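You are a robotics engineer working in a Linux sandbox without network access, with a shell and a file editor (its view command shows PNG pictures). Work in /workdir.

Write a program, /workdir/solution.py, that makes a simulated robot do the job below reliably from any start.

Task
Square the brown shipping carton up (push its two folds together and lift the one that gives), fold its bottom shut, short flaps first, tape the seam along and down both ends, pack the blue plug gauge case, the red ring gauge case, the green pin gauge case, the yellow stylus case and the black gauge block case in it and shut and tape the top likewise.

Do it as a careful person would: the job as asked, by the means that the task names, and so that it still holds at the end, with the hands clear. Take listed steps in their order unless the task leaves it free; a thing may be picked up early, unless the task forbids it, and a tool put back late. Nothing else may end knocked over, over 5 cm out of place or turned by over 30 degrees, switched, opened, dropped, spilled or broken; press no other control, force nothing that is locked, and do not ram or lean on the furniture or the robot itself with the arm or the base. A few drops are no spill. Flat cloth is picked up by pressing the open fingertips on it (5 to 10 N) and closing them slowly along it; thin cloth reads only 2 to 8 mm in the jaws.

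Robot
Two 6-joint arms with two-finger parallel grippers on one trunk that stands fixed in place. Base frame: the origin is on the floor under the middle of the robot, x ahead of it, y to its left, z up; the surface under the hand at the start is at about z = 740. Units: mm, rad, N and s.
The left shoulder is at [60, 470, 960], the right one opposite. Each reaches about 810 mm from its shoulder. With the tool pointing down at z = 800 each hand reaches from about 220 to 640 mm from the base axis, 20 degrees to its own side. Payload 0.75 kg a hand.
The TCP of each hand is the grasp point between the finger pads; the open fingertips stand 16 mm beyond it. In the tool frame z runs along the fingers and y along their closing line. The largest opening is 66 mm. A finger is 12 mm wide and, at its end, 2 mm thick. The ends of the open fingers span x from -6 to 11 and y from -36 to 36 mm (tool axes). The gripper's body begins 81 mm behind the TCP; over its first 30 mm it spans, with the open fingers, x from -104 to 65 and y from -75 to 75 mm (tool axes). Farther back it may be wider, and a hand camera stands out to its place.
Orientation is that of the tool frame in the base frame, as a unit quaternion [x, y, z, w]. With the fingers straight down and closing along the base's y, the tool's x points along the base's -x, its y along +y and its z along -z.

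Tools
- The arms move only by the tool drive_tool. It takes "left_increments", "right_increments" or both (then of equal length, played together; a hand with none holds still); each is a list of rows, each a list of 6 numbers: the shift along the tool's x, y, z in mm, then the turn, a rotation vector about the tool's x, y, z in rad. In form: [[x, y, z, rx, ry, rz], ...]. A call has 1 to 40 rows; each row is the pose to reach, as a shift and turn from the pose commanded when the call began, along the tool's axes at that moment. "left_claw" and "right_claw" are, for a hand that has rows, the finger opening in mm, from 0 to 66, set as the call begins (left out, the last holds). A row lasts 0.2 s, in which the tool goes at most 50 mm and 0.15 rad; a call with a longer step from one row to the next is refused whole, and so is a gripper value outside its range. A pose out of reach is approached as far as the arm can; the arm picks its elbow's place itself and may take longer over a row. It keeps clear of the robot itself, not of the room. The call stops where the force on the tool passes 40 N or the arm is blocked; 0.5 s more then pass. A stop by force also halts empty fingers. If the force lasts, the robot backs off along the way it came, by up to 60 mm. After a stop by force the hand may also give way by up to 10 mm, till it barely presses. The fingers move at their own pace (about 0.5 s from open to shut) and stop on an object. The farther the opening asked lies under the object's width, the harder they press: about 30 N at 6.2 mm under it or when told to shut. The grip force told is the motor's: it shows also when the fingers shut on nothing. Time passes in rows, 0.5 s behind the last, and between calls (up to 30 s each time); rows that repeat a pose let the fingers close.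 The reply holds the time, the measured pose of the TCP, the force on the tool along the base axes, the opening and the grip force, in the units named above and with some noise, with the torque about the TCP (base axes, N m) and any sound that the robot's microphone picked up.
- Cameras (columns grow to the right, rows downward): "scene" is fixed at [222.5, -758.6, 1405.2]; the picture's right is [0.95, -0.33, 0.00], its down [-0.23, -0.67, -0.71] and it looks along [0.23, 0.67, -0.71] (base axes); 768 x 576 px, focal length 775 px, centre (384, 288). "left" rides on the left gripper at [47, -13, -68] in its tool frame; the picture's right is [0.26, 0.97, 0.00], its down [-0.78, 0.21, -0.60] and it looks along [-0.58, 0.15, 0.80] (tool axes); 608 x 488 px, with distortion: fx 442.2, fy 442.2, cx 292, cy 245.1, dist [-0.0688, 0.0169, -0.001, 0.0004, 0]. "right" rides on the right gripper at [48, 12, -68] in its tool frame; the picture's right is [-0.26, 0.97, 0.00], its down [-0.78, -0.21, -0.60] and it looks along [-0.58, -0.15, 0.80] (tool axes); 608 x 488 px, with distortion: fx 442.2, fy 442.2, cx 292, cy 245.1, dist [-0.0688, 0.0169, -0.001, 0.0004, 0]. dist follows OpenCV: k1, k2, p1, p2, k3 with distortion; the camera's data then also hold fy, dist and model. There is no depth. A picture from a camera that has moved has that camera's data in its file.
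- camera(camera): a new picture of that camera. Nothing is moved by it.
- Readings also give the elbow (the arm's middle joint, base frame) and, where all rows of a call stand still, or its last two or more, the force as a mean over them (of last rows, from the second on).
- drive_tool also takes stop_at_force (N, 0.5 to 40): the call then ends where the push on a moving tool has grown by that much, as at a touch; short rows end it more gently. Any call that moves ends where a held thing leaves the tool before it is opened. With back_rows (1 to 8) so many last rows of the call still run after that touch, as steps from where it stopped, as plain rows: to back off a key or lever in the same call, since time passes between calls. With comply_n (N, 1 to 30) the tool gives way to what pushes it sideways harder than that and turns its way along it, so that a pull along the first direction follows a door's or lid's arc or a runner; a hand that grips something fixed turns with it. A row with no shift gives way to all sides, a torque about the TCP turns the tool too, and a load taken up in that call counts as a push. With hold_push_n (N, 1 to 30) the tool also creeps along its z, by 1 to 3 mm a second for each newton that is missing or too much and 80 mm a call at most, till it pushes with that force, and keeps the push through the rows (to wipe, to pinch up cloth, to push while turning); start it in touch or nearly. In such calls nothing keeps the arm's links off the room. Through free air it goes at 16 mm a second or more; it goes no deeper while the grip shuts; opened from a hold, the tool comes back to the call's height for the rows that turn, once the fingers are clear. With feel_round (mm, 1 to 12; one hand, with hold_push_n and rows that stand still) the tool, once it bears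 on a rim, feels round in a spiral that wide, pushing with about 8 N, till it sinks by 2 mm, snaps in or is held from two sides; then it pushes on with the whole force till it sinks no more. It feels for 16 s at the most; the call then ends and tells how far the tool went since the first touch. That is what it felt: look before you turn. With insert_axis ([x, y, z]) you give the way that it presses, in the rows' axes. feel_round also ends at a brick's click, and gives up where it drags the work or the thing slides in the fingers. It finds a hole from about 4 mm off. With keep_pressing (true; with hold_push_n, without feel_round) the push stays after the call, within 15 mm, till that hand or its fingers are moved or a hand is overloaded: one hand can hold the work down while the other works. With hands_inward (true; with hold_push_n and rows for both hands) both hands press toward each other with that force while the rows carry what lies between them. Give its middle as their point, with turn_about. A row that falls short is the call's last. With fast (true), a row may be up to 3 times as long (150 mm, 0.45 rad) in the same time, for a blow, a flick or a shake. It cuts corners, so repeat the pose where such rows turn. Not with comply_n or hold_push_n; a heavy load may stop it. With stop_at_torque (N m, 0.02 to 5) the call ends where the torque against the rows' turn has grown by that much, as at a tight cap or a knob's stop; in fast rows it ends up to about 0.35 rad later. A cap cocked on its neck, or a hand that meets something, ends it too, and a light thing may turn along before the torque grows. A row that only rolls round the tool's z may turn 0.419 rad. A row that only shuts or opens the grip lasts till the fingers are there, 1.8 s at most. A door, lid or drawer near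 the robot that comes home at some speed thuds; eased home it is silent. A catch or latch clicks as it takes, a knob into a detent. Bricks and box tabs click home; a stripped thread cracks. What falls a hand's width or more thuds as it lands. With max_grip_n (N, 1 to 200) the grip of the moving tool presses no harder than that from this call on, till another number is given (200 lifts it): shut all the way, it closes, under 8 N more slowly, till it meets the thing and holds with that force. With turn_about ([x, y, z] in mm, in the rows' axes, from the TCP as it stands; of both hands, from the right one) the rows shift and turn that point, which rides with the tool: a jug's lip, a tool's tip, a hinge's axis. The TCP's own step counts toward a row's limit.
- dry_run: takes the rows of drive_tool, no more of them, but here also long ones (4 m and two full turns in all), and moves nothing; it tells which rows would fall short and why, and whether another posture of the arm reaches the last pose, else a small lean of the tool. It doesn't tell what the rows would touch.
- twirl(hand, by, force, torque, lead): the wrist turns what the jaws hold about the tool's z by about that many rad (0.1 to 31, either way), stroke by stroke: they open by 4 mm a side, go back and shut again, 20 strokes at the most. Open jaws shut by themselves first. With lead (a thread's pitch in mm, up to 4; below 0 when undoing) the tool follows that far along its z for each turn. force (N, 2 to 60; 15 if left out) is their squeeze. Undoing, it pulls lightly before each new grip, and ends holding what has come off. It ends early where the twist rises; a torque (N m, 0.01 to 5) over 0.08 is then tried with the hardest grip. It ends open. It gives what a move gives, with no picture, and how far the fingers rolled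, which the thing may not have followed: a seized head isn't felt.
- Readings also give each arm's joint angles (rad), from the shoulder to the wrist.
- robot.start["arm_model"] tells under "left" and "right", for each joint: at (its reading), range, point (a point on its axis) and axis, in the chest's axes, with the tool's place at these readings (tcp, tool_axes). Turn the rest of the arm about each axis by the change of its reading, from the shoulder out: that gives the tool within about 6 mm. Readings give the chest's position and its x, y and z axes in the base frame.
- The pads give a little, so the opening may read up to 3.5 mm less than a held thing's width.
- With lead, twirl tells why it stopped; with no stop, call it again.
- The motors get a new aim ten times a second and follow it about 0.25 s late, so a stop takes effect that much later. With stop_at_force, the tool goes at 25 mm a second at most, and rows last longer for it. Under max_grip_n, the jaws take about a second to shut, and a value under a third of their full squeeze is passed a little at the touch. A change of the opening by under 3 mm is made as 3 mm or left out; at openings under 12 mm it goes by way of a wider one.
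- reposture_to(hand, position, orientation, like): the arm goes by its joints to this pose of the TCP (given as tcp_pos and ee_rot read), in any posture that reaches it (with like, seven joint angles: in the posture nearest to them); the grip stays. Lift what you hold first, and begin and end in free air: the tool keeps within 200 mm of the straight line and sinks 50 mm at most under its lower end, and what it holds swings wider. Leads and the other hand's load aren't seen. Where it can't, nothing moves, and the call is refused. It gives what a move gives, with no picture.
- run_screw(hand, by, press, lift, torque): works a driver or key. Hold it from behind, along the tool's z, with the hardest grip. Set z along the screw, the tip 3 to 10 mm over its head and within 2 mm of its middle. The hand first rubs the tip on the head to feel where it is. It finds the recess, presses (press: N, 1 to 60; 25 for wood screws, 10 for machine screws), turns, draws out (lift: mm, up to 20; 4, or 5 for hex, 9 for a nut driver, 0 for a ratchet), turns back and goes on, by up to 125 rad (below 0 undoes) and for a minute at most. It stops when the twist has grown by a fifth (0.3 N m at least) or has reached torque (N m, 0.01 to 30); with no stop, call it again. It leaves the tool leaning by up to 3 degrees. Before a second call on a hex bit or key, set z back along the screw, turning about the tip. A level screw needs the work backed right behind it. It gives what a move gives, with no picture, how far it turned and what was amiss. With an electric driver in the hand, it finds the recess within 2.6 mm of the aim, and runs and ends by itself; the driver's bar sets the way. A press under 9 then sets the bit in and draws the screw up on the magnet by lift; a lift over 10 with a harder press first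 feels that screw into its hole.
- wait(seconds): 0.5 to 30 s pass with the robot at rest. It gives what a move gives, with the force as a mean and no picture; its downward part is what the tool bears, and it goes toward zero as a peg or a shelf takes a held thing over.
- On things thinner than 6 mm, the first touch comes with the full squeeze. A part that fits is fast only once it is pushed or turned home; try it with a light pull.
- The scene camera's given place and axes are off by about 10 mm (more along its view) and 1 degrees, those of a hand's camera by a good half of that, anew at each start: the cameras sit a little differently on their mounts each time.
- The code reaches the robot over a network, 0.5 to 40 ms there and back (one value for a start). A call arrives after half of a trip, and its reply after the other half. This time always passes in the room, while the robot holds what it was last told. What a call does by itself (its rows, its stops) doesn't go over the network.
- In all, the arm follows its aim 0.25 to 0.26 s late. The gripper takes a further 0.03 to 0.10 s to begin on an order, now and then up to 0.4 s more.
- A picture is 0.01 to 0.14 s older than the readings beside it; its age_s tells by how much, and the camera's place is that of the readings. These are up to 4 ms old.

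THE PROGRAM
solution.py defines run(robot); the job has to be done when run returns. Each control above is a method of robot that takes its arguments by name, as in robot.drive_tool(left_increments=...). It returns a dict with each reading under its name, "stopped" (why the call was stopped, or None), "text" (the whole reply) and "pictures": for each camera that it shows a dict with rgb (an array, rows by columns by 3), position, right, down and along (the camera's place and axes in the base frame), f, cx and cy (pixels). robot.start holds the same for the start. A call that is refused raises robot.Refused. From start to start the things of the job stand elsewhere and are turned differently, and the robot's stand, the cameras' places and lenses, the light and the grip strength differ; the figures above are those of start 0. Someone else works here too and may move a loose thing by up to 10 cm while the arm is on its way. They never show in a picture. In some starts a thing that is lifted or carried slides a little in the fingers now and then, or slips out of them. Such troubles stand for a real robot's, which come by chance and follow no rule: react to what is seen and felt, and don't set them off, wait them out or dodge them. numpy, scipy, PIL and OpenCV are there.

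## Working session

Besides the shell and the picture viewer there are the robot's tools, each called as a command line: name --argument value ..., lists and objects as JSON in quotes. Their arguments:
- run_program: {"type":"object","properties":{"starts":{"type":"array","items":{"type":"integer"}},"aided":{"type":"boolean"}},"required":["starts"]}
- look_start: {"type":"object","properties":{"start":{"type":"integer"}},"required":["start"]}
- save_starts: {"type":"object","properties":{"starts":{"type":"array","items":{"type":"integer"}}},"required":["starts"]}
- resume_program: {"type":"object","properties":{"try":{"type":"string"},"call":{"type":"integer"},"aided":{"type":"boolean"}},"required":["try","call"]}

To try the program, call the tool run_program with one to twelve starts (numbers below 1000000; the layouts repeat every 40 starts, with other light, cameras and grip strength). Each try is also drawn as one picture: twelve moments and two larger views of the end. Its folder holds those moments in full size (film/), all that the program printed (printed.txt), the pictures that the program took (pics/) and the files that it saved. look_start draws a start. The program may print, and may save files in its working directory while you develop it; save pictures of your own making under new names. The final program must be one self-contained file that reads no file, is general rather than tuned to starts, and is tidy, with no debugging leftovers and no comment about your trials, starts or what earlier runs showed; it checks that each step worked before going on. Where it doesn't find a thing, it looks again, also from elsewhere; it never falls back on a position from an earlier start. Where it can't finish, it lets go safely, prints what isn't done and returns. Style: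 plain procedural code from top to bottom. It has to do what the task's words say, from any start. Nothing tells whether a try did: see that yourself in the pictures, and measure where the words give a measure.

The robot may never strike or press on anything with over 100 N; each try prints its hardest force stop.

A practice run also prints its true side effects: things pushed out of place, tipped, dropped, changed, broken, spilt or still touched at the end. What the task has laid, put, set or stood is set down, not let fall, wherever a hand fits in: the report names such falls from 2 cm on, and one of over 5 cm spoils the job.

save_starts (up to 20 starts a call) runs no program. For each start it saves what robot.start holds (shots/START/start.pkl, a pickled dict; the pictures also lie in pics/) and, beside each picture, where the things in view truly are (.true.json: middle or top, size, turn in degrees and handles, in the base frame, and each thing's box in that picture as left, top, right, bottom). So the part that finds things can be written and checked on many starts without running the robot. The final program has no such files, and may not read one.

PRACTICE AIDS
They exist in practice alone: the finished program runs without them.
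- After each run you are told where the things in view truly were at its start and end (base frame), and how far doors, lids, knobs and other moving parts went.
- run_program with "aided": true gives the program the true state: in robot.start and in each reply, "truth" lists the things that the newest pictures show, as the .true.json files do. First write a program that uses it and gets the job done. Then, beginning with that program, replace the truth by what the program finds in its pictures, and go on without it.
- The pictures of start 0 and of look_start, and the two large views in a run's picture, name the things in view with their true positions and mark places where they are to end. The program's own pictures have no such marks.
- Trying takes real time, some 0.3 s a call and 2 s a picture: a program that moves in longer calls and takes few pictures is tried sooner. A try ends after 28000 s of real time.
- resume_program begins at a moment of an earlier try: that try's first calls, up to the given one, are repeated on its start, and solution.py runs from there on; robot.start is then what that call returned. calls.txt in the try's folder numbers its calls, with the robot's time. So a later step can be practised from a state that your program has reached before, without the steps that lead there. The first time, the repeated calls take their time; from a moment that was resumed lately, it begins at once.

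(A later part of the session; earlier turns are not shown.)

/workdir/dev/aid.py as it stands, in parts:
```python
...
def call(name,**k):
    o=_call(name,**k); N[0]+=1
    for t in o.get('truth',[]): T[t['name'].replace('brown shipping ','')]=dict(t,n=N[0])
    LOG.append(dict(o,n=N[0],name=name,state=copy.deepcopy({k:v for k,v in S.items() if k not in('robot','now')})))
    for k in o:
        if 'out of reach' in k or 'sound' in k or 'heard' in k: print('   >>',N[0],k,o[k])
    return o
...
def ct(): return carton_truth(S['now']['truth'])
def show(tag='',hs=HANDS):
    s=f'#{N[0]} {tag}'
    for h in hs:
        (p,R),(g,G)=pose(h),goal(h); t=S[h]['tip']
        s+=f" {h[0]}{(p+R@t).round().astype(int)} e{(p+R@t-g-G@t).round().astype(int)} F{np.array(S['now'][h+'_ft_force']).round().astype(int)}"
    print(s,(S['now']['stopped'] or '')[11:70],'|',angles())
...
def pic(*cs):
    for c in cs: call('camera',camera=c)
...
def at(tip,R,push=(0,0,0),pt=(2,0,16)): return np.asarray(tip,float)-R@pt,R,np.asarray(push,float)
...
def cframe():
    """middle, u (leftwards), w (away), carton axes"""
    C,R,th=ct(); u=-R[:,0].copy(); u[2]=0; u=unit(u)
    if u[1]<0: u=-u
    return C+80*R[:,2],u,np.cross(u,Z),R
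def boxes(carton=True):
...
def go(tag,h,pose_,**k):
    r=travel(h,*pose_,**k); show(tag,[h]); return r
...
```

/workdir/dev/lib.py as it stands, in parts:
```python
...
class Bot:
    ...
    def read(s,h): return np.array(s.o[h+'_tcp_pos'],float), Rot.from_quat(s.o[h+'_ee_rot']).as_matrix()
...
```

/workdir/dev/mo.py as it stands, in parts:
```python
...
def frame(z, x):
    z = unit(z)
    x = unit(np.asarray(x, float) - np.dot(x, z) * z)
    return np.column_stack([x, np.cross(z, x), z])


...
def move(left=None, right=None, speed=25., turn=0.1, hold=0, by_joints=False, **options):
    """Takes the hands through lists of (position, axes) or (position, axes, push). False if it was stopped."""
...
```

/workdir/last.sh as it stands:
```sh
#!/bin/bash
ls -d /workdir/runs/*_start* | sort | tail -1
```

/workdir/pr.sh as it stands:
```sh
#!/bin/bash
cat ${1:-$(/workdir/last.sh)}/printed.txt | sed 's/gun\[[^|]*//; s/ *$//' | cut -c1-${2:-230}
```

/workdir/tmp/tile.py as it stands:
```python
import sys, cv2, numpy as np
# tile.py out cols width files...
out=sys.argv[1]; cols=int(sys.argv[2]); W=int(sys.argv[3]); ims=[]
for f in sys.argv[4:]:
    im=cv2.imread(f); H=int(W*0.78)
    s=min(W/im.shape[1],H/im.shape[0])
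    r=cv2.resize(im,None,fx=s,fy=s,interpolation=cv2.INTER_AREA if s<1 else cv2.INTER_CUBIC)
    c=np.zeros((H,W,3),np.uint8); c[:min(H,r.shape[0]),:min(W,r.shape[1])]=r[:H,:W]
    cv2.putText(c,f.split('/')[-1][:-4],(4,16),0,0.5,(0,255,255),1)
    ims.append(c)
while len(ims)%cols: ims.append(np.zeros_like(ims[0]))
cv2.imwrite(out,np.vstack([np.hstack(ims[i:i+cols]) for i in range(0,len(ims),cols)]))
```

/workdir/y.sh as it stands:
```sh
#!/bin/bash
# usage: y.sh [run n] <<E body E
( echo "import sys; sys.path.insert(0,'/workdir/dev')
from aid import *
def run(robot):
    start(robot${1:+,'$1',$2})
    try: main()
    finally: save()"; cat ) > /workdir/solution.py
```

```bash
cd /workdir
./y.sh 044_start38 217 <<'E'
def main():
    pic('scene')
    M,u,w,_=cframe(); A=M-Z*12; boxes(); S['things']['carton']=(M-Z*40,_,np.array([120,85,92.])[[0,2,1]])
    def tool(h,pitch,roll):
        o=u if h=='left' else -u
        return rot(np.cross(o,Z),rad(pitch))@rot(u,rad(-roll))@frame(-o,Z)
    def both(A,pitch,roll,f,gap=0):
        return {h:at(A+o*(118.5+gap),tool(h,pitch,roll),-o*f,(3,0,16)) for h,o in(('left',u),('right',-u))}
    def two(*ws,**k):
        move(**{h:[w_[h] for w_ in ws] for h in HANDS},**dict(dict(speed=10,turn=0.1),**k)); show()
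        C,R,_=ct(); print('    tilt',np.degrees(np.arctan2(R[:,1]@w,-R[2,1])).round(), 'th',np.degrees(_).round())
    for h in HANDS: go('',h,both(A,45,0,0,25)[h][:2],**{h+'_claw':0})
    two(both(A,45,0,0,3),both(A,45,0,14),hold=2)
    two(both(A+Z*90,45,0,14),both(A+Z*90,0,0,14))
    pic('scene')
    for r in (45,90,135,180): two(both(A+Z*90,0,r,14))
    pic('scene')
    A[2]=740+52.3+12
    two(both(A+Z*70,50,180,14))
    two(both(A,50,180,14))
    two(both(A,50,180,0,20))
    pic('scene')
E
```

```text
(no output)
```

resume_program --try "044_start38" --call 217 --aided true

```text
start 38: the program ran to its end; ended at 711 s after 19 calls; force stops 1, the hardest at 41 N; side effects: none; picture: runs/045_start38/film.png
truly, at the start (base frame, mm): brown shipping carton middle [410.0, -100.0, 742.0], turned -90.0 degrees; blue plug gauge case middle [492.0, 206.0, 758.0], turned -90.0 degrees; brown shipping carton inside top [365.0, -100.0, 823.0], turned -90.0 degrees; red ring gauge case middle [512.0, 120.0, 759.0], turned -90.0 degrees; green pin gauge case middle [350.0, 120.0, 760.0], turned -90.0 degrees; yellow stylus case middle [365.0, 206.0, 757.0], turned -90.0 degrees; black gauge block case middle [430.0, 120.0, 758.0], turned -90.0 degrees; grey outgoing tray middle [430.0, 160.0, 748.0], turned -90.0 degrees; brown shipping carton left bottom flap middle [323.0, -65.0, 748.0], turned to 0.0 degrees (shut 90.0, open 0.0); brown shipping carton front bottom flap middle [319.0, -100.0, 742.0], turned to 0.0 degrees (shut 90.0, open 0.0); brown shipping carton left wall middle [410.0, -65.0, 748.0], turned to 2.0 degrees (shut 90.0, open 0.0); brown shipping carton back bottom flap middle [319.0, -260.0, 751.0], turned to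 0.0 degrees (shut 90.0, open 0.0); brown shipping carton back wall middle [410.0, -260.0, 751.0], turned to 178.0 degrees (shut 90.0, open 0.0); brown shipping carton right bottom flap middle [323.0, -295.0, 745.0], turned to -0.0 degrees (shut 90.0, open 0.0); brown shipping carton left top flap middle [497.0, -65.0, 748.0], turned to 0.0 degrees (shut 90.0, open 0.0); brown shipping carton front top flap middle [501.0, -100.0, 742.0], turned to 0.0 degrees (shut 90.0, open 0.0)
truly, at the end (base frame, mm): brown shipping carton middle [300.0, -159.0, 871.0], turned -93.0 degrees; blue plug gauge case middle [492.0, 206.0, 758.0], turned -90.0 degrees; brown shipping carton inside top [382.0, -164.0, 916.0], turned -93.0 degrees; red ring gauge case middle [512.0, 120.0, 759.0], turned -90.0 degrees; green pin gauge case middle [350.0, 120.0, 760.0], turned -90.0 degrees; yellow stylus case middle [365.0, 206.0, 757.0], turned -90.0 degrees; black gauge block case middle [430.0, 120.0, 758.0], turned -90.0 degrees; brown shipping carton left bottom flap middle [386.0, -86.0, 908.0], turned to 104.7 degrees (shut 90.0, open 0.0); brown shipping carton right top flap middle [375.0, -280.0, 784.0], turned to 0.5 degrees (shut 90.0, open 0.0); brown shipping carton right wall middle [376.0, -280.0, 871.0], turned to 89.9 degrees (shut 90.0, open 0.0); brown shipping carton left wall middle [389.0, -47.0, 871.0], turned to 89.9 degrees (shut 90.0, open 0.0); brown shipping carton front bottom flap middle [341.0, -161.0, 921.0], turned to 91.2 degrees (shut 90.0, open 0.0); brown shipping carton back bottom flap middle [423.0, -166.0, 922.0], turned to 90.8 degrees (shut 90.0, open 0.0); brown shipping carton right bottom flap middle [378.0, -241.0, 908.0], turned to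 105.0 degrees (shut 90.0, open 0.0); brown shipping carton back wall middle [464.0, -168.0, 871.0], turned to 90.1 degrees (shut 90.0, open 0.0); brown shipping carton left top flap middle [389.0, -47.0, 784.0], turned to 0.4 degrees (shut 90.0, open 0.0)
truly, parts that move: brown shipping carton left bottom flap turns from 90 (shut) to 0 (open) degrees: 0 at the start, 0 to 104.7 on the way, 104.7 at the end; brown shipping carton front bottom flap turns from 90 (shut) to 0 (open) degrees: 0 at the start, 0 to 91.2 on the way, 91.2 at the end; brown shipping carton left wall turns from 90 (shut) to 0 (open) degrees: 2 at the start, 2 to 90 on the way, 89.9 at the end; brown shipping carton back bottom flap turns from 90 (shut) to 0 (open) degrees: 0 at the start, 0 to 90.9 on the way, 90.8 at the end; brown shipping carton back wall turns from 90 (shut) to 0 (open) degrees: 178 at the start, 90 to 178 on the way, 90.1 at the end; brown shipping carton right bottom flap turns from 90 (shut) to 0 (open) degrees: -0 at the start, -0 to 105 on the way, 105 at the end; brown shipping carton left top flap turns from 90 (shut) to 0 (open) degrees: 0 at the start, 0 to 0.4 on the way, 0.4 at the end; brown shipping carton front top flap turns from 90 (shut) to 0 (open) degrees: 0 at the start, -0.3 to 1 on the way, -0.3 at the end
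[-4  6 -2] F[ 1  1 -4]  | BBF=91 FBF=91 LBF=104 LW=90 RBF=104 M[ 376 -175  871] r[ 0  0 -6]
    tilt -0.0 th 90.0
#226  l[371 -74 954] e[-13 -10   4] F[ 4 -4 -3] r[ 366 -295  950] e[-3  6  0] F[ 2  0 -4]  | BBF=91 FBF=91 LBF=104 LW=90 RBF=104 M[ 376 -175  871] r[ 0  0 -6]
    tilt -0.0 th 90.0
#227  l[369 -74 951] e[-14  -9   1] F[ 4 -3 -3] r[ 363 -294  951] e[-6  7  0] F[ 5 -1 -4]  | BBF=91 FBF=91 LBF=104 LW=90 RBF=104 M[ 376 -175  871] r[ 0  0 -6]
    tilt -0.0 th 90.0
#229  l[373 -91 927] e[-10 -26  53] F[-3  4 20] r[ 366 -290  877] e[-3 10  2] F[-1 -2 -3]  | BBF=91 FBF=91 LBF=104 LW=90 RBF=104 M[ 382 -167  871] r[ 0  0 -3]
    tilt -0.0 th 90.0
#232  l[ 383 -103  928] e[0 0 0] F[ 2 -2  2] r[ 364 -290  807] e[1 0 0] F[1 1 0]  | BBF=91 FBF=91 LBF=105 LW=90 RBF=105 M[ 383 -167  871] r[ 0  0 -3]
    tilt 0.0 th 90.0
#235  l[385 -93 928] e[0 0 0] F[-2  2 -1] r[ 363 -308  804] e[0 0 0] F[-2  1  0]  | BBF=91 FBF=91 LBF=105 LW=90 RBF=105 M[ 382 -163  871] r[ 0  0 -3]
    tilt 0.0 th 90.0
```

```bash
cd /workdir; ./pr.sh | sed 's/BBF.*M\[/M[/';python3 tmp/tile.py tmp/a.png 3 500 $(ls $(./last.sh)/pics/*.png | tail -3)
```

```text
#219  l[384 -38 857] e[-1  0 -2] F[ 1 -1  1]  | M[ 376 -182  871] r[ 0  0 -3]
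#220  r[ 366 -328  858] e[-1 -1 -1] F[-5 -1  0]  | M[ 376 -182  871] r[ 0  0 -3]
#221  l[387 -60 854] e[ 4  4 -5] F[-5 27  1] r[ 372 -307  857] e[ 3 -5 -2] F[ -7 -23   1]  | M[ 376 -182  871] r[ 0  0 -3]
    tilt -0.0 th 90.0
#222  l[369 -75 949] e[-14 -10   1] F[ 0 -2  2] r[ 363 -294  949] e[-5  7  1] F[1 0 2]  | M[ 376 -175  871] r[ 0  0 -6]
    tilt -0.0 th 90.0
#224  l[368 -74 948] e[-15 -10  -1] F[-4  4  2] r[ 365 -294  948] e[-4  7  0] F[-2  1  2]  | M[ 376 -175  871] r[ 0  0 -6]
    tilt -0.0 th 90.0
#225  l[369 -74 947] e[-15 -10  -2] F[-2  1 -1] r[ 366 -295  948] e[-4  6 -2] F[ 1  1 -4]  | M[ 376 -175  871] r[ 0  0 -6]
    tilt -0.0 th 90.0
#226  l[371 -74 954] e[-13 -10   4] F[ 4 -4 -3] r[ 366 -295  950] e[-3  6  0] F[ 2  0 -4]  | M[ 376 -175  871] r[ 0  0 -6]
    tilt -0.0 th 90.0
#227  l[369 -74 951] e[-14  -9   1] F[ 4 -3 -3] r[ 363 -294  951] e[-6  7  0] F[ 5 -1 -4]  | M[ 376 -175  871] r[ 0  0 -6]
    tilt -0.0 th 90.0
#229  l[373 -91 927] e[-10 -26  53] F[-3  4 20] r[ 366 -290  877] e[-3 10  2] F[-1 -2 -3]  | M[ 382 -167  871] r[ 0  0 -3]
    tilt -0.0 th 90.0
#232  l[ 383 -103  928] e[0 0 0] F[ 2 -2  2] r[ 364 -290  807] e[1 0 0] F[1 1 0]  | M[ 383 -167  871] r[ 0  0 -3]
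    tilt 0.0 th 90.0
#235  l[385 -93 928] e[0 0 0] F[-2  2 -1] r[ 363 -308  804] e[0 0 0] F[-2  1  0]  | M[ 382 -163  871] r[ 0  0 -3]
    tilt 0.0 th 90.0
```

View /workdir/tmp/a.png

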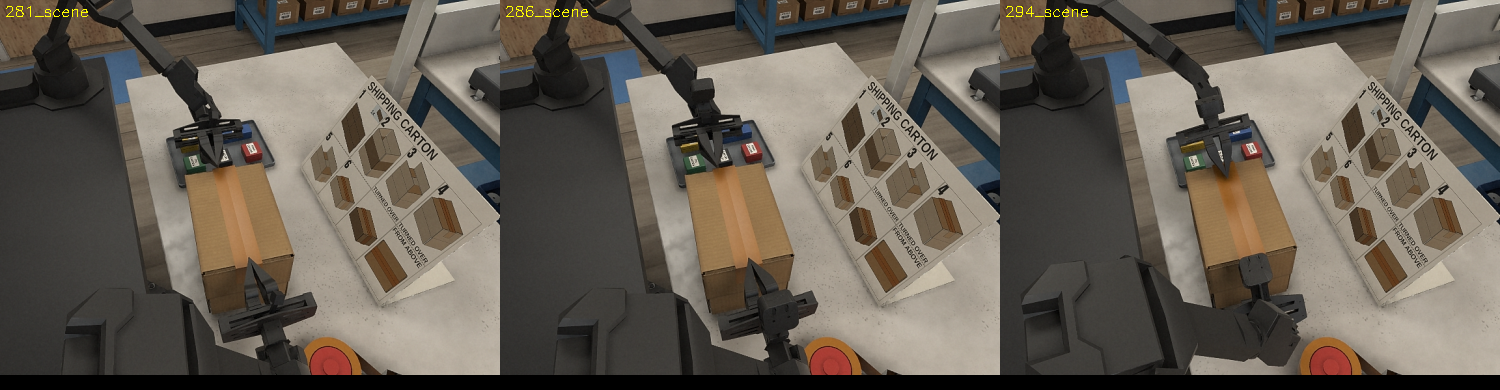

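```bash
cd /workdir; python3 - <<'E'
s=open('solution.py').read()
s=s.replace("'044_start38',217","'045_start38',221")
a=s.index("    for h in HANDS: go("); 
s=s[:a]+'''    for z in (10,20,40,60): two(both(A+Z*z,45,0,14))
    pic('scene')
    for p in (30,15,0): two(both(A+Z*60,p,0,14))
    pic('scene')
'''
open('solution.py','w').write(s)
E
```

```text
(no output)
```

resume_program --try "045_start38" --call 221 --aided true

```text
start 38: the program ran to its end; ended at 695 s after 10 calls; force stops 0; side effects: rp carton right is still touched; rp carton left bottom is still touched; picture: runs/046_start38/film.png
truly, at the start (base frame, mm): brown shipping carton middle [410.0, -100.0, 742.0], turned -90.0 degrees; blue plug gauge case middle [492.0, 206.0, 758.0], turned -90.0 degrees; brown shipping carton inside top [365.0, -100.0, 823.0], turned -90.0 degrees; red ring gauge case middle [512.0, 120.0, 759.0], turned -90.0 degrees; green pin gauge case middle [350.0, 120.0, 760.0], turned -90.0 degrees; yellow stylus case middle [365.0, 206.0, 757.0], turned -90.0 degrees; black gauge block case middle [430.0, 120.0, 758.0], turned -90.0 degrees; grey outgoing tray middle [430.0, 160.0, 748.0], turned -90.0 degrees; brown shipping carton left bottom flap middle [323.0, -65.0, 748.0], turned to 0.0 degrees (shut 90.0, open 0.0); brown shipping carton front bottom flap middle [319.0, -100.0, 742.0], turned to 0.0 degrees (shut 90.0, open 0.0); brown shipping carton left wall middle [410.0, -65.0, 748.0], turned to 2.0 degrees (shut 90.0, open 0.0); brown shipping carton back bottom flap middle [319.0, -260.0, 751.0], turned to 0.0 degrees (shut 90.0, open 0.0); brown shipping carton back wall middle [410.0, -260.0, 751.0], turned to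 178.0 degrees (shut 90.0, open 0.0); brown shipping carton right bottom flap middle [323.0, -295.0, 745.0], turned to -0.0 degrees (shut 90.0, open 0.0); brown shipping carton left top flap middle [497.0, -65.0, 748.0], turned to 0.0 degrees (shut 90.0, open 0.0); brown shipping carton front top flap middle [501.0, -100.0, 742.0], turned to 0.0 degrees (shut 90.0, open 0.0)
truly, at the end (base frame, mm): brown shipping carton middle [293.0, -174.0, 871.0], turned -95.0 degrees; blue plug gauge case middle [492.0, 206.0, 758.0], turned -90.0 degrees; brown shipping carton inside top [375.0, -180.0, 916.0], turned -95.0 degrees; red ring gauge case middle [512.0, 120.0, 759.0], turned -90.0 degrees; green pin gauge case middle [350.0, 120.0, 760.0], turned -90.0 degrees; yellow stylus case middle [365.0, 206.0, 757.0], turned -90.0 degrees; black gauge block case middle [430.0, 120.0, 758.0], turned -90.0 degrees; brown shipping carton right wall middle [365.0, -297.0, 871.0], turned to 90.0 degrees (shut 90.0, open 0.0); brown shipping carton left wall middle [384.0, -64.0, 871.0], turned to 90.0 degrees (shut 90.0, open 0.0); brown shipping carton left bottom flap middle [381.0, -103.0, 908.0], turned to 104.3 degrees (shut 90.0, open 0.0); brown shipping carton right bottom flap middle [368.0, -257.0, 908.0], turned to 104.5 degrees (shut 90.0, open 0.0); brown shipping carton right top flap middle [365.0, -296.0, 784.0], turned to 0.4 degrees (shut 90.0, open 0.0); brown shipping carton left top flap middle [384.0, -64.0, 784.0], turned to 0.4 degrees (shut 90.0, open 0.0); brown shipping carton back bottom flap middle [416.0, -184.0, 921.0], turned to 90.9 degrees (shut 90.0, open 0.0); brown shipping carton front bottom flap middle [334.0, -177.0, 921.0], turned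 to 91.1 degrees (shut 90.0, open 0.0); brown shipping carton back wall middle [456.0, -187.0, 871.0], turned to 90.1 degrees (shut 90.0, open 0.0)
truly, parts that move: brown shipping carton left bottom flap turns from 90 (shut) to 0 (open) degrees: 0 at the start, 0 to 104.4 on the way, 104.3 at the end; brown shipping carton front bottom flap turns from 90 (shut) to 0 (open) degrees: 0 at the start, 0 to 91.2 on the way, 91.1 at the end; brown shipping carton left wall turns from 90 (shut) to 0 (open) degrees: 2 at the start, 2 to 90 on the way, 90 at the end; brown shipping carton back bottom flap turns from 90 (shut) to 0 (open) degrees: 0 at the start, 0 to 90.9 on the way, 90.9 at the end; brown shipping carton back wall turns from 90 (shut) to 0 (open) degrees: 178 at the start, 90 to 178 on the way, 90.1 at the end; brown shipping carton right bottom flap turns from 90 (shut) to 0 (open) degrees: -0 at the start, -0 to 104.8 on the way, 104.5 at the end; brown shipping carton left top flap turns from 90 (shut) to 0 (open) degrees: 0 at the start, 0 to 0.4 on the way, 0.4 at the end; brown shipping carton front top flap turns from 90 (shut) to 0 (open) degrees: 0 at the start, 0 to 1 on the way, 1 at the end
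2 -22  -5]  | BBF=91 FBF=91 LBF=104 LW=90 RBF=105 M[ 376 -182  871] r[ 0  0 -4]
    tilt -0.0 th 90.0
#225  l[388 -59 896] e[ 5  4 -3] F[ 1 21 -3] r[ 370 -307  895] e[ 1 -5 -3] F[ -2 -20  -4]  | BBF=91 FBF=91 LBF=104 LW=90 RBF=105 M[ 376 -181  871] r[ 0  0 -4]
    tilt 0.0 th 90.0
#226  l[389 -60 915] e[ 5  4 -4] F[ 0 20 -4] r[ 369 -306  915] e[ 1 -5 -3] F[ -1 -21  -6]  | BBF=91 FBF=91 LBF=104 LW=90 RBF=105 M[ 376 -182  872] r[ 0  0 -4]
    tilt 0.0 th 90.0
#228  l[389 -60 917] e[ 6  3 -1] F[ 5 15  0] r[ 368 -304  917] e[ 0 -3 -2] F[  0 -18   2]  | BBF=91 FBF=91 LBF=104 LW=90 RBF=105 M[ 375 -180  875] r[ 0  0 -5]
    tilt -0.0 th 90.0
#229  l[383 -66 924] e[ 0 -2  5] F[2 9 5] r[ 368 -299  921] e[-1  1  3] F[  1 -10   5]  | BBF=91 FBF=91 LBF=104 LW=90 RBF=104 M[ 374 -180  871] r[ 0  0 -4]
    tilt -0.0 th 90.0
#230  l[384 -65 924] e[ 1 -1  6] F[-2 14  6] r[ 369 -300  921] e[0 0 3] F[ -6 -10   9]  | BBF=91 FBF=91 LBF=104 LW=90 RBF=104 M[ 375 -180  871] r[ 0  0 -5]
    tilt -0.0 th 90.0
```

```bash
cd /workdir; ./pr.sh | sed 's/BBF.*M\[/M[/'
```

```text
#223  l[387 -59 863] e[ 4  4 -6] F[ 2 20 -3] r[ 370 -307  866] e[ 1 -6 -3] F[ -1 -22  -5]  | M[ 376 -182  871] r[ 0  0 -4]
    tilt -0.0 th 90.0
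#224  l[389 -60 875] e[ 6  4 -4] F[ 3 20 -3] r[ 369 -307  875] e[ 0 -6 -3] F[ -2 -22  -5]  | M[ 376 -182  871] r[ 0  0 -4]
    tilt -0.0 th 90.0
#225  l[388 -59 896] e[ 5  4 -3] F[ 1 21 -3] r[ 370 -307  895] e[ 1 -5 -3] F[ -2 -20  -4]  | M[ 376 -181  871] r[ 0  0 -4]
    tilt 0.0 th 90.0
#226  l[389 -60 915] e[ 5  4 -4] F[ 0 20 -4] r[ 369 -306  915] e[ 1 -5 -3] F[ -1 -21  -6]  | M[ 376 -182  872] r[ 0  0 -4]
    tilt 0.0 th 90.0
#228  l[389 -60 917] e[ 6  3 -1] F[ 5 15  0] r[ 368 -304  917] e[ 0 -3 -2] F[  0 -18   2]  | M[ 375 -180  875] r[ 0  0 -5]
    tilt -0.0 th 90.0
#229  l[383 -66 924] e[ 0 -2  5] F[2 9 5] r[ 368 -299  921] e[-1  1  3] F[  1 -10   5]  | M[ 374 -180  871] r[ 0  0 -4]
    tilt -0.0 th 90.0
#230  l[384 -65 924] e[ 1 -1  6] F[-2 14  6] r[ 369 -300  921] e[0 0 3] F[ -6 -10   9]  | M[ 375 -180  871] r[ 0  0 -5]
    tilt -0.0 th 90.0
```

```bash
cd /workdir; python3 - <<'E'
s=open('solution.py').read()
s=s.replace("'045_start38',221","'045_start38',220").replace("A=M-Z*12","A=M-Z*30")
a=s.index("    for z in (10,"); 
s=s[:a]+'''    two(both(A,45,0,0,20),both(A,45,0,0,3),both(A,45,0,10),hold=2)
    for z in (10,20): two(both(A+Z*z,45,0,10))
    pic('scene')
    for p in (30,15): two(both(A+Z*(100-p*2),p,0,10))
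    pic('scene')
'''
open('solution.py','w').write(s)
E
```

```text
(no output)
```

resume_program --try "045_start38" --call 220 --aided true

```text
start 38: the program ran to its end; ended at 692 s after 8 calls; force stops 0; side effects: rp carton right is still touched; rp carton left is still touched; picture: runs/047_start38/film.png
truly, at the start (base frame, mm): brown shipping carton middle [410.0, -100.0, 742.0], turned -90.0 degrees; blue plug gauge case middle [492.0, 206.0, 758.0], turned -90.0 degrees; brown shipping carton inside top [365.0, -100.0, 823.0], turned -90.0 degrees; red ring gauge case middle [512.0, 120.0, 759.0], turned -90.0 degrees; green pin gauge case middle [350.0, 120.0, 760.0], turned -90.0 degrees; yellow stylus case middle [365.0, 206.0, 757.0], turned -90.0 degrees; black gauge block case middle [430.0, 120.0, 758.0], turned -90.0 degrees; grey outgoing tray middle [430.0, 160.0, 748.0], turned -90.0 degrees; brown shipping carton left bottom flap middle [323.0, -65.0, 748.0], turned to 0.0 degrees (shut 90.0, open 0.0); brown shipping carton front bottom flap middle [319.0, -100.0, 742.0], turned to 0.0 degrees (shut 90.0, open 0.0); brown shipping carton left wall middle [410.0, -65.0, 748.0], turned to 2.0 degrees (shut 90.0, open 0.0); brown shipping carton back bottom flap middle [319.0, -260.0, 751.0], turned to 0.0 degrees (shut 90.0, open 0.0); brown shipping carton back wall middle [410.0, -260.0, 751.0], turned to 178.0 degrees (shut 90.0, open 0.0); brown shipping carton right bottom flap middle [323.0, -295.0, 745.0], turned to -0.0 degrees (shut 90.0, open 0.0); brown shipping carton left top flap middle [497.0, -65.0, 748.0], turned to 0.0 degrees (shut 90.0, open 0.0); brown shipping carton front top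 flap middle [501.0, -100.0, 742.0], turned to 0.0 degrees (shut 90.0, open 0.0)
truly, at the end (base frame, mm): brown shipping carton middle [293.0, -174.0, 874.0], turned -95.0 degrees; blue plug gauge case middle [492.0, 206.0, 758.0], turned -90.0 degrees; brown shipping carton inside top [375.0, -181.0, 918.0], turned -95.0 degrees; red ring gauge case middle [512.0, 120.0, 759.0], turned -90.0 degrees; green pin gauge case middle [350.0, 120.0, 760.0], turned -90.0 degrees; yellow stylus case middle [365.0, 206.0, 757.0], turned -90.0 degrees; black gauge block case middle [430.0, 120.0, 758.0], turned -90.0 degrees; brown shipping carton right wall middle [365.0, -298.0, 875.0], turned to 90.0 degrees (shut 90.0, open 0.0); brown shipping carton left wall middle [385.0, -65.0, 872.0], turned to 90.0 degrees (shut 90.0, open 0.0); brown shipping carton right bottom flap middle [368.0, -258.0, 911.0], turned to 104.7 degrees (shut 90.0, open 0.0); brown shipping carton left bottom flap middle [382.0, -104.0, 909.0], turned to 104.4 degrees (shut 90.0, open 0.0); brown shipping carton right top flap middle [364.0, -298.0, 787.0], turned to 0.4 degrees (shut 90.0, open 0.0); brown shipping carton left top flap middle [384.0, -66.0, 785.0], turned to 0.4 degrees (shut 90.0, open 0.0); brown shipping carton back bottom flap middle [416.0, -184.0, 923.0], turned to 90.9 degrees (shut 90.0, open 0.0); brown shipping carton front bottom flap middle [334.0, -177.0, 924.0], turned to 91.2 degrees (shut 90.0, open 0.0); brown shipping carton back wall middle [456.0, -188.0, 873.0], turned to 90.1 degrees (shut 90.0, open 0.0)
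truly, parts that move: brown shipping carton left bottom flap turns from 90 (shut) to 0 (open) degrees: 0 at the start, 0 to 104.4 on the way, 104.4 at the end; brown shipping carton front bottom flap turns from 90 (shut) to 0 (open) degrees: 0 at the start, 0 to 91.2 on the way, 91.2 at the end; brown shipping carton left wall turns from 90 (shut) to 0 (open) degrees: 2 at the start, 2 to 90 on the way, 90 at the end; brown shipping carton back bottom flap turns from 90 (shut) to 0 (open) degrees: 0 at the start, 0 to 90.9 on the way, 90.9 at the end; brown shipping carton back wall turns from 90 (shut) to 0 (open) degrees: 178 at the start, 90 to 178 on the way, 90.1 at the end; brown shipping carton right bottom flap turns from 90 (shut) to 0 (open) degrees: -0 at the start, -0 to 104.8 on the way, 104.7 at the end; brown shipping carton left top flap turns from 90 (shut) to 0 (open) degrees: 0 at the start, 0 to 0.4 on the way, 0.4 at the end; brown shipping carton front top flap turns from 90 (shut) to 0 (open) degrees: 0 at the start, 0 to 1 on the way, 1 at the end
#222  l[386 -60 835] e[ 3  4 -5] F[-5 23  1] r[ 369 -307  838] e[ 1 -5 -3] F[ -5 -18   2]  | BBF=91 FBF=91 LBF=104 LW=90 RBF=105 M[ 376 -182  871] r[ 0  0 -3]
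    tilt -0.0 th 90.0
#223  l[388 -59 845] e[ 5  4 -5] F[ 2 17 -3] r[ 370 -306  847] e[ 1 -5 -4] F[ -2 -18  -5]  | BBF=91 FBF=91 LBF=104 LW=90 RBF=105 M[ 375 -181  871] r[ 0  0 -4]
    tilt -0.0 th 90.0
#224  l[388 -59 855] e[ 5  5 -6] F[ 1 19 -3] r[ 369 -306  857] e[ 0 -5 -4] F[ -1 -17  -4]  | BBF=91 FBF=91 LBF=104 LW=90 RBF=105 M[ 375 -181  871] r[ 0  0 -4]
    tilt 0.0 th 90.0
#226  l[388 -60 877] e[ 5  4 -3] F[ 6  7 -3] r[ 369 -304  879] e[ 0 -3 -1] F[  0 -15   2]  | BBF=91 FBF=91 LBF=104 LW=90 RBF=105 M[ 375 -180  871] r[ 0  0 -5]
    tilt 0.0 th 90.0
#227  l[388 -62 908] e[ 5  2 -2] F[ 3 12  2] r[ 366 -302  908] e[-3 -1 -2] F[ -2 -12   2]  | BBF=91 FBF=91 LBF=104 LW=90 RBF=105 M[ 375 -181  873] r[-1  0 -5]
    tilt -0.0 th 90.0
```

```bash
cd /workdir; ./pr.sh | sed 's/BBF.*M\[/M[/'
```

```text
#222  l[386 -60 835] e[ 3  4 -5] F[-5 23  1] r[ 369 -307  838] e[ 1 -5 -3] F[ -5 -18   2]  | M[ 376 -182  871] r[ 0  0 -3]
    tilt -0.0 th 90.0
#223  l[388 -59 845] e[ 5  4 -5] F[ 2 17 -3] r[ 370 -306  847] e[ 1 -5 -4] F[ -2 -18  -5]  | M[ 375 -181  871] r[ 0  0 -4]
    tilt -0.0 th 90.0
#224  l[388 -59 855] e[ 5  5 -6] F[ 1 19 -3] r[ 369 -306  857] e[ 0 -5 -4] F[ -1 -17  -4]  | M[ 375 -181  871] r[ 0  0 -4]
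    tilt 0.0 th 90.0
#226  l[388 -60 877] e[ 5  4 -3] F[ 6  7 -3] r[ 369 -304  879] e[ 0 -3 -1] F[  0 -15   2]  | M[ 375 -180  871] r[ 0  0 -5]
    tilt 0.0 th 90.0
#227  l[388 -62 908] e[ 5  2 -2] F[ 3 12  2] r[ 366 -302  908] e[-3 -1 -2] F[ -2 -12   2]  | M[ 375 -181  873] r[-1  0 -5]
    tilt -0.0 th 90.0
```

```bash
cd /workdir; python3 - <<'E'
s=open('solution.py').read()
a=s.index("    two(both(A,45,0,0,20)"); 
s=s[:a]+'''    two(both(A,45,0,0,20),both(A,45,0,0,3),both(A,45,0,10),hold=2)
    two(both(A+Z*50,45,0,10),speed=45)
    call('wait',seconds=0.5); show()
    two(both(A+Z*50,45,0,0,20))
    pic('scene')
    M,u,w,_=cframe(); A=M-Z*25
    two(both(A,15,0,0,20),left_claw=40,right_claw=40)
    two(both(A,15,0,0,3),both(A,15,0,10),hold=2)
    two(both(A+Z*20,15,0,10))
    two(both(A+Z*40,15,0,10))
    call('wait',seconds=1); show()
    pic('scene','left')
'''
open('solution.py','w').write(s)
E
```

```text
(no output)
```

resume_program --try "045_start38" --call 220 --aided true

```text
start 38: the program crashed; ended at 688 s after 3 calls; force stops 0; side effects: rp carton right is still touched; rp carton left is still touched; picture: runs/048_start38/film.png
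truly, at the start (base frame, mm): brown shipping carton middle [410.0, -100.0, 742.0], turned -90.0 degrees; blue plug gauge case middle [492.0, 206.0, 758.0], turned -90.0 degrees; brown shipping carton inside top [365.0, -100.0, 823.0], turned -90.0 degrees; red ring gauge case middle [512.0, 120.0, 759.0], turned -90.0 degrees; green pin gauge case middle [350.0, 120.0, 760.0], turned -90.0 degrees; yellow stylus case middle [365.0, 206.0, 757.0], turned -90.0 degrees; black gauge block case middle [430.0, 120.0, 758.0], turned -90.0 degrees; grey outgoing tray middle [430.0, 160.0, 748.0], turned -90.0 degrees; brown shipping carton left bottom flap middle [323.0, -65.0, 748.0], turned to 0.0 degrees (shut 90.0, open 0.0); brown shipping carton front bottom flap middle [319.0, -100.0, 742.0], turned to 0.0 degrees (shut 90.0, open 0.0); brown shipping carton left wall middle [410.0, -65.0, 748.0], turned to 2.0 degrees (shut 90.0, open 0.0); brown shipping carton back bottom flap middle [319.0, -260.0, 751.0], turned to 0.0 degrees (shut 90.0, open 0.0); brown shipping carton back wall middle [410.0, -260.0, 751.0], turned to 178.0 degrees (shut 90.0, open 0.0); brown shipping carton right bottom flap middle [323.0, -295.0, 745.0], turned to -0.0 degrees (shut 90.0, open 0.0); brown shipping carton left top flap middle [497.0, -65.0, 748.0], turned to 0.0 degrees (shut 90.0, open 0.0); brown shipping carton front top flap middle [501.0, -100.0, 742.0], turned to 0.0 degrees (shut 90.0, open 0.0)
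truly, at the end (base frame, mm): brown shipping carton middle [294.0, -177.0, 871.0], turned -94.0 degrees; blue plug gauge case middle [492.0, 206.0, 758.0], turned -90.0 degrees; brown shipping carton inside top [376.0, -182.0, 916.0], turned -94.0 degrees; red ring gauge case middle [512.0, 120.0, 759.0], turned -90.0 degrees; green pin gauge case middle [350.0, 120.0, 760.0], turned -90.0 degrees; yellow stylus case middle [365.0, 206.0, 757.0], turned -90.0 degrees; black gauge block case middle [430.0, 120.0, 758.0], turned -90.0 degrees; brown shipping carton right wall middle [369.0, -299.0, 871.0], turned to 90.0 degrees (shut 90.0, open 0.0); brown shipping carton left wall middle [383.0, -66.0, 871.0], turned to 90.0 degrees (shut 90.0, open 0.0); brown shipping carton left top flap middle [383.0, -66.0, 784.0], turned to 0.4 degrees (shut 90.0, open 0.0); brown shipping carton right top flap middle [368.0, -299.0, 784.0], turned to 0.4 degrees (shut 90.0, open 0.0); brown shipping carton right bottom flap middle [371.0, -260.0, 908.0], turned to 104.8 degrees (shut 90.0, open 0.0); brown shipping carton left bottom flap middle [381.0, -105.0, 908.0], turned to 104.4 degrees (shut 90.0, open 0.0); brown shipping carton back wall middle [458.0, -188.0, 871.0], turned to 90.1 degrees (shut 90.0, open 0.0); brown shipping carton back bottom flap middle [417.0, -185.0, 921.0], turned to 90.9 degrees (shut 90.0, open 0.0); brown shipping carton front bottom flap middle [335.0, -180.0, 921.0], turned to 91.2 degrees (shut 90.0, open 0.0)
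truly, parts that move: brown shipping carton left bottom flap turns from 90 (shut) to 0 (open) degrees: 0 at the start, 0 to 104.4 on the way, 104.4 at the end; brown shipping carton front bottom flap turns from 90 (shut) to 0 (open) degrees: 0 at the start, 0 to 91.2 on the way, 91.2 at the end; brown shipping carton left wall turns from 90 (shut) to 0 (open) degrees: 2 at the start, 2 to 90 on the way, 90 at the end; brown shipping carton back bottom flap turns from 90 (shut) to 0 (open) degrees: 0 at the start, 0 to 90.9 on the way, 90.9 at the end; brown shipping carton back wall turns from 90 (shut) to 0 (open) degrees: 178 at the start, 90 to 178 on the way, 90.1 at the end; brown shipping carton right bottom flap turns from 90 (shut) to 0 (open) degrees: -0 at the start, -0 to 104.8 on the way, 104.8 at the end; brown shipping carton left top flap turns from 90 (shut) to 0 (open) degrees: 0 at the start, 0 to 0.4 on the way, 0.4 at the end; brown shipping carton front top flap turns from 90 (shut) to 0 (open) degrees: 0 at the start, 0 to 1 on the way, 1 at the end
                                                                                                                                                                                                                                                                                                                                                                                                                                                                                                                                                                                                                                                                                                                                                                                                                                                                                                                                                                                                                                                                                                                                                                                                                                         
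Traceback (most recent call last):
  File "solution.py", line 5, in run
    try: main()
         ~~~~^^
  File "solution.py", line 19, in main
    two(both(A+Z*50,45,0,10),speed=45)
    ~~~^^^^^^^^^^^^^^^^^^^^^^^^^^^^^^^
  File "solution.py", line 16, in two
    move(**{h:[w_[h] for w_ in ws] for h in HANDS},**dict(dict(speed=10,turn=0.1),**k)); show()
    ~~~~^^^^^^^^^^^^^^^^^^^^^^^^^^^^^^^^^^^^^^^^^^^^^^^^^^^^^^^^^^^^^^^^^^^^^^^^^^^^^^^
  File "/workdir/dev/mo.py", line 185, in move
    return play(tracks, **options)
  File "/workdir/dev/mo.py", line 154, in play
    if call('drive_tool', **arguments)['stopped']:
       ~~~~^^^^^^^^^^^^^^^^^^^^^^^^^^^
  File "/workdir/dev/aid.py", line 11, in call
    o=_call(name,**k); N[0]+=1
  File "/workdir/dev/mo.py", line 99, in call
    reply = getattr(S['robot'], name)(**arguments)
Refused: row 1 steps farther than a row can; nothing moved
```

```bash
cd /workdir; ./pr.sh | sed 's/BBF.*M\[/M[/' | grep -v tilt;python3 tmp/tile.py tmp/a.png 2 600 $(ls $(./last.sh)/pics/*.png | tail -2)
```

```text
#222  l[387 -60 835] e[ 4  4 -6] F[-5 23  1] r[ 369 -307  838] e[ 0 -6 -3] F[ -5 -19   2]  | M[ 376 -182  871] r[ 0  0 -4]

Traceback (most recent call last):
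  File "solution.py", line 5, in run
    try: main()
         ~~~~^^
  File "solution.py", line 19, in main
    two(both(A+Z*50,45,0,10),speed=45)
    ~~~^^^^^^^^^^^^^^^^^^^^^^^^^^^^^^^
  File "solution.py", line 16, in two
    move(**{h:[w_[h] for w_ in ws] for h in HANDS},**dict(dict(speed=10,turn=0.1),**k)); show()
    ~~~~^^^^^^^^^^^^^^^^^^^^^^^^^^^^^^^^^^^^^^^^^^^^^^^^^^^^^^^^^^^^^^^^^^^^^^^^^^^^^^^
  File "/workdir/dev/mo.py", line 185, in move
    return play(tracks, **options)
  File "/workdir/dev/mo.py", line 154, in play
    if call('drive_tool', **arguments)['stopped']:
       ~~~~^^^^^^^^^^^^^^^^^^^^^^^^^^^
  File "/workdir/dev/aid.py", line 11, in call
    o=_call(name,**k); N[0]+=1
  File "/workdir/dev/mo.py", line 99, in call
    reply = getattr(S['robot'], name)(**arguments)
Refused: row 1 steps farther than a row can; nothing moved
```

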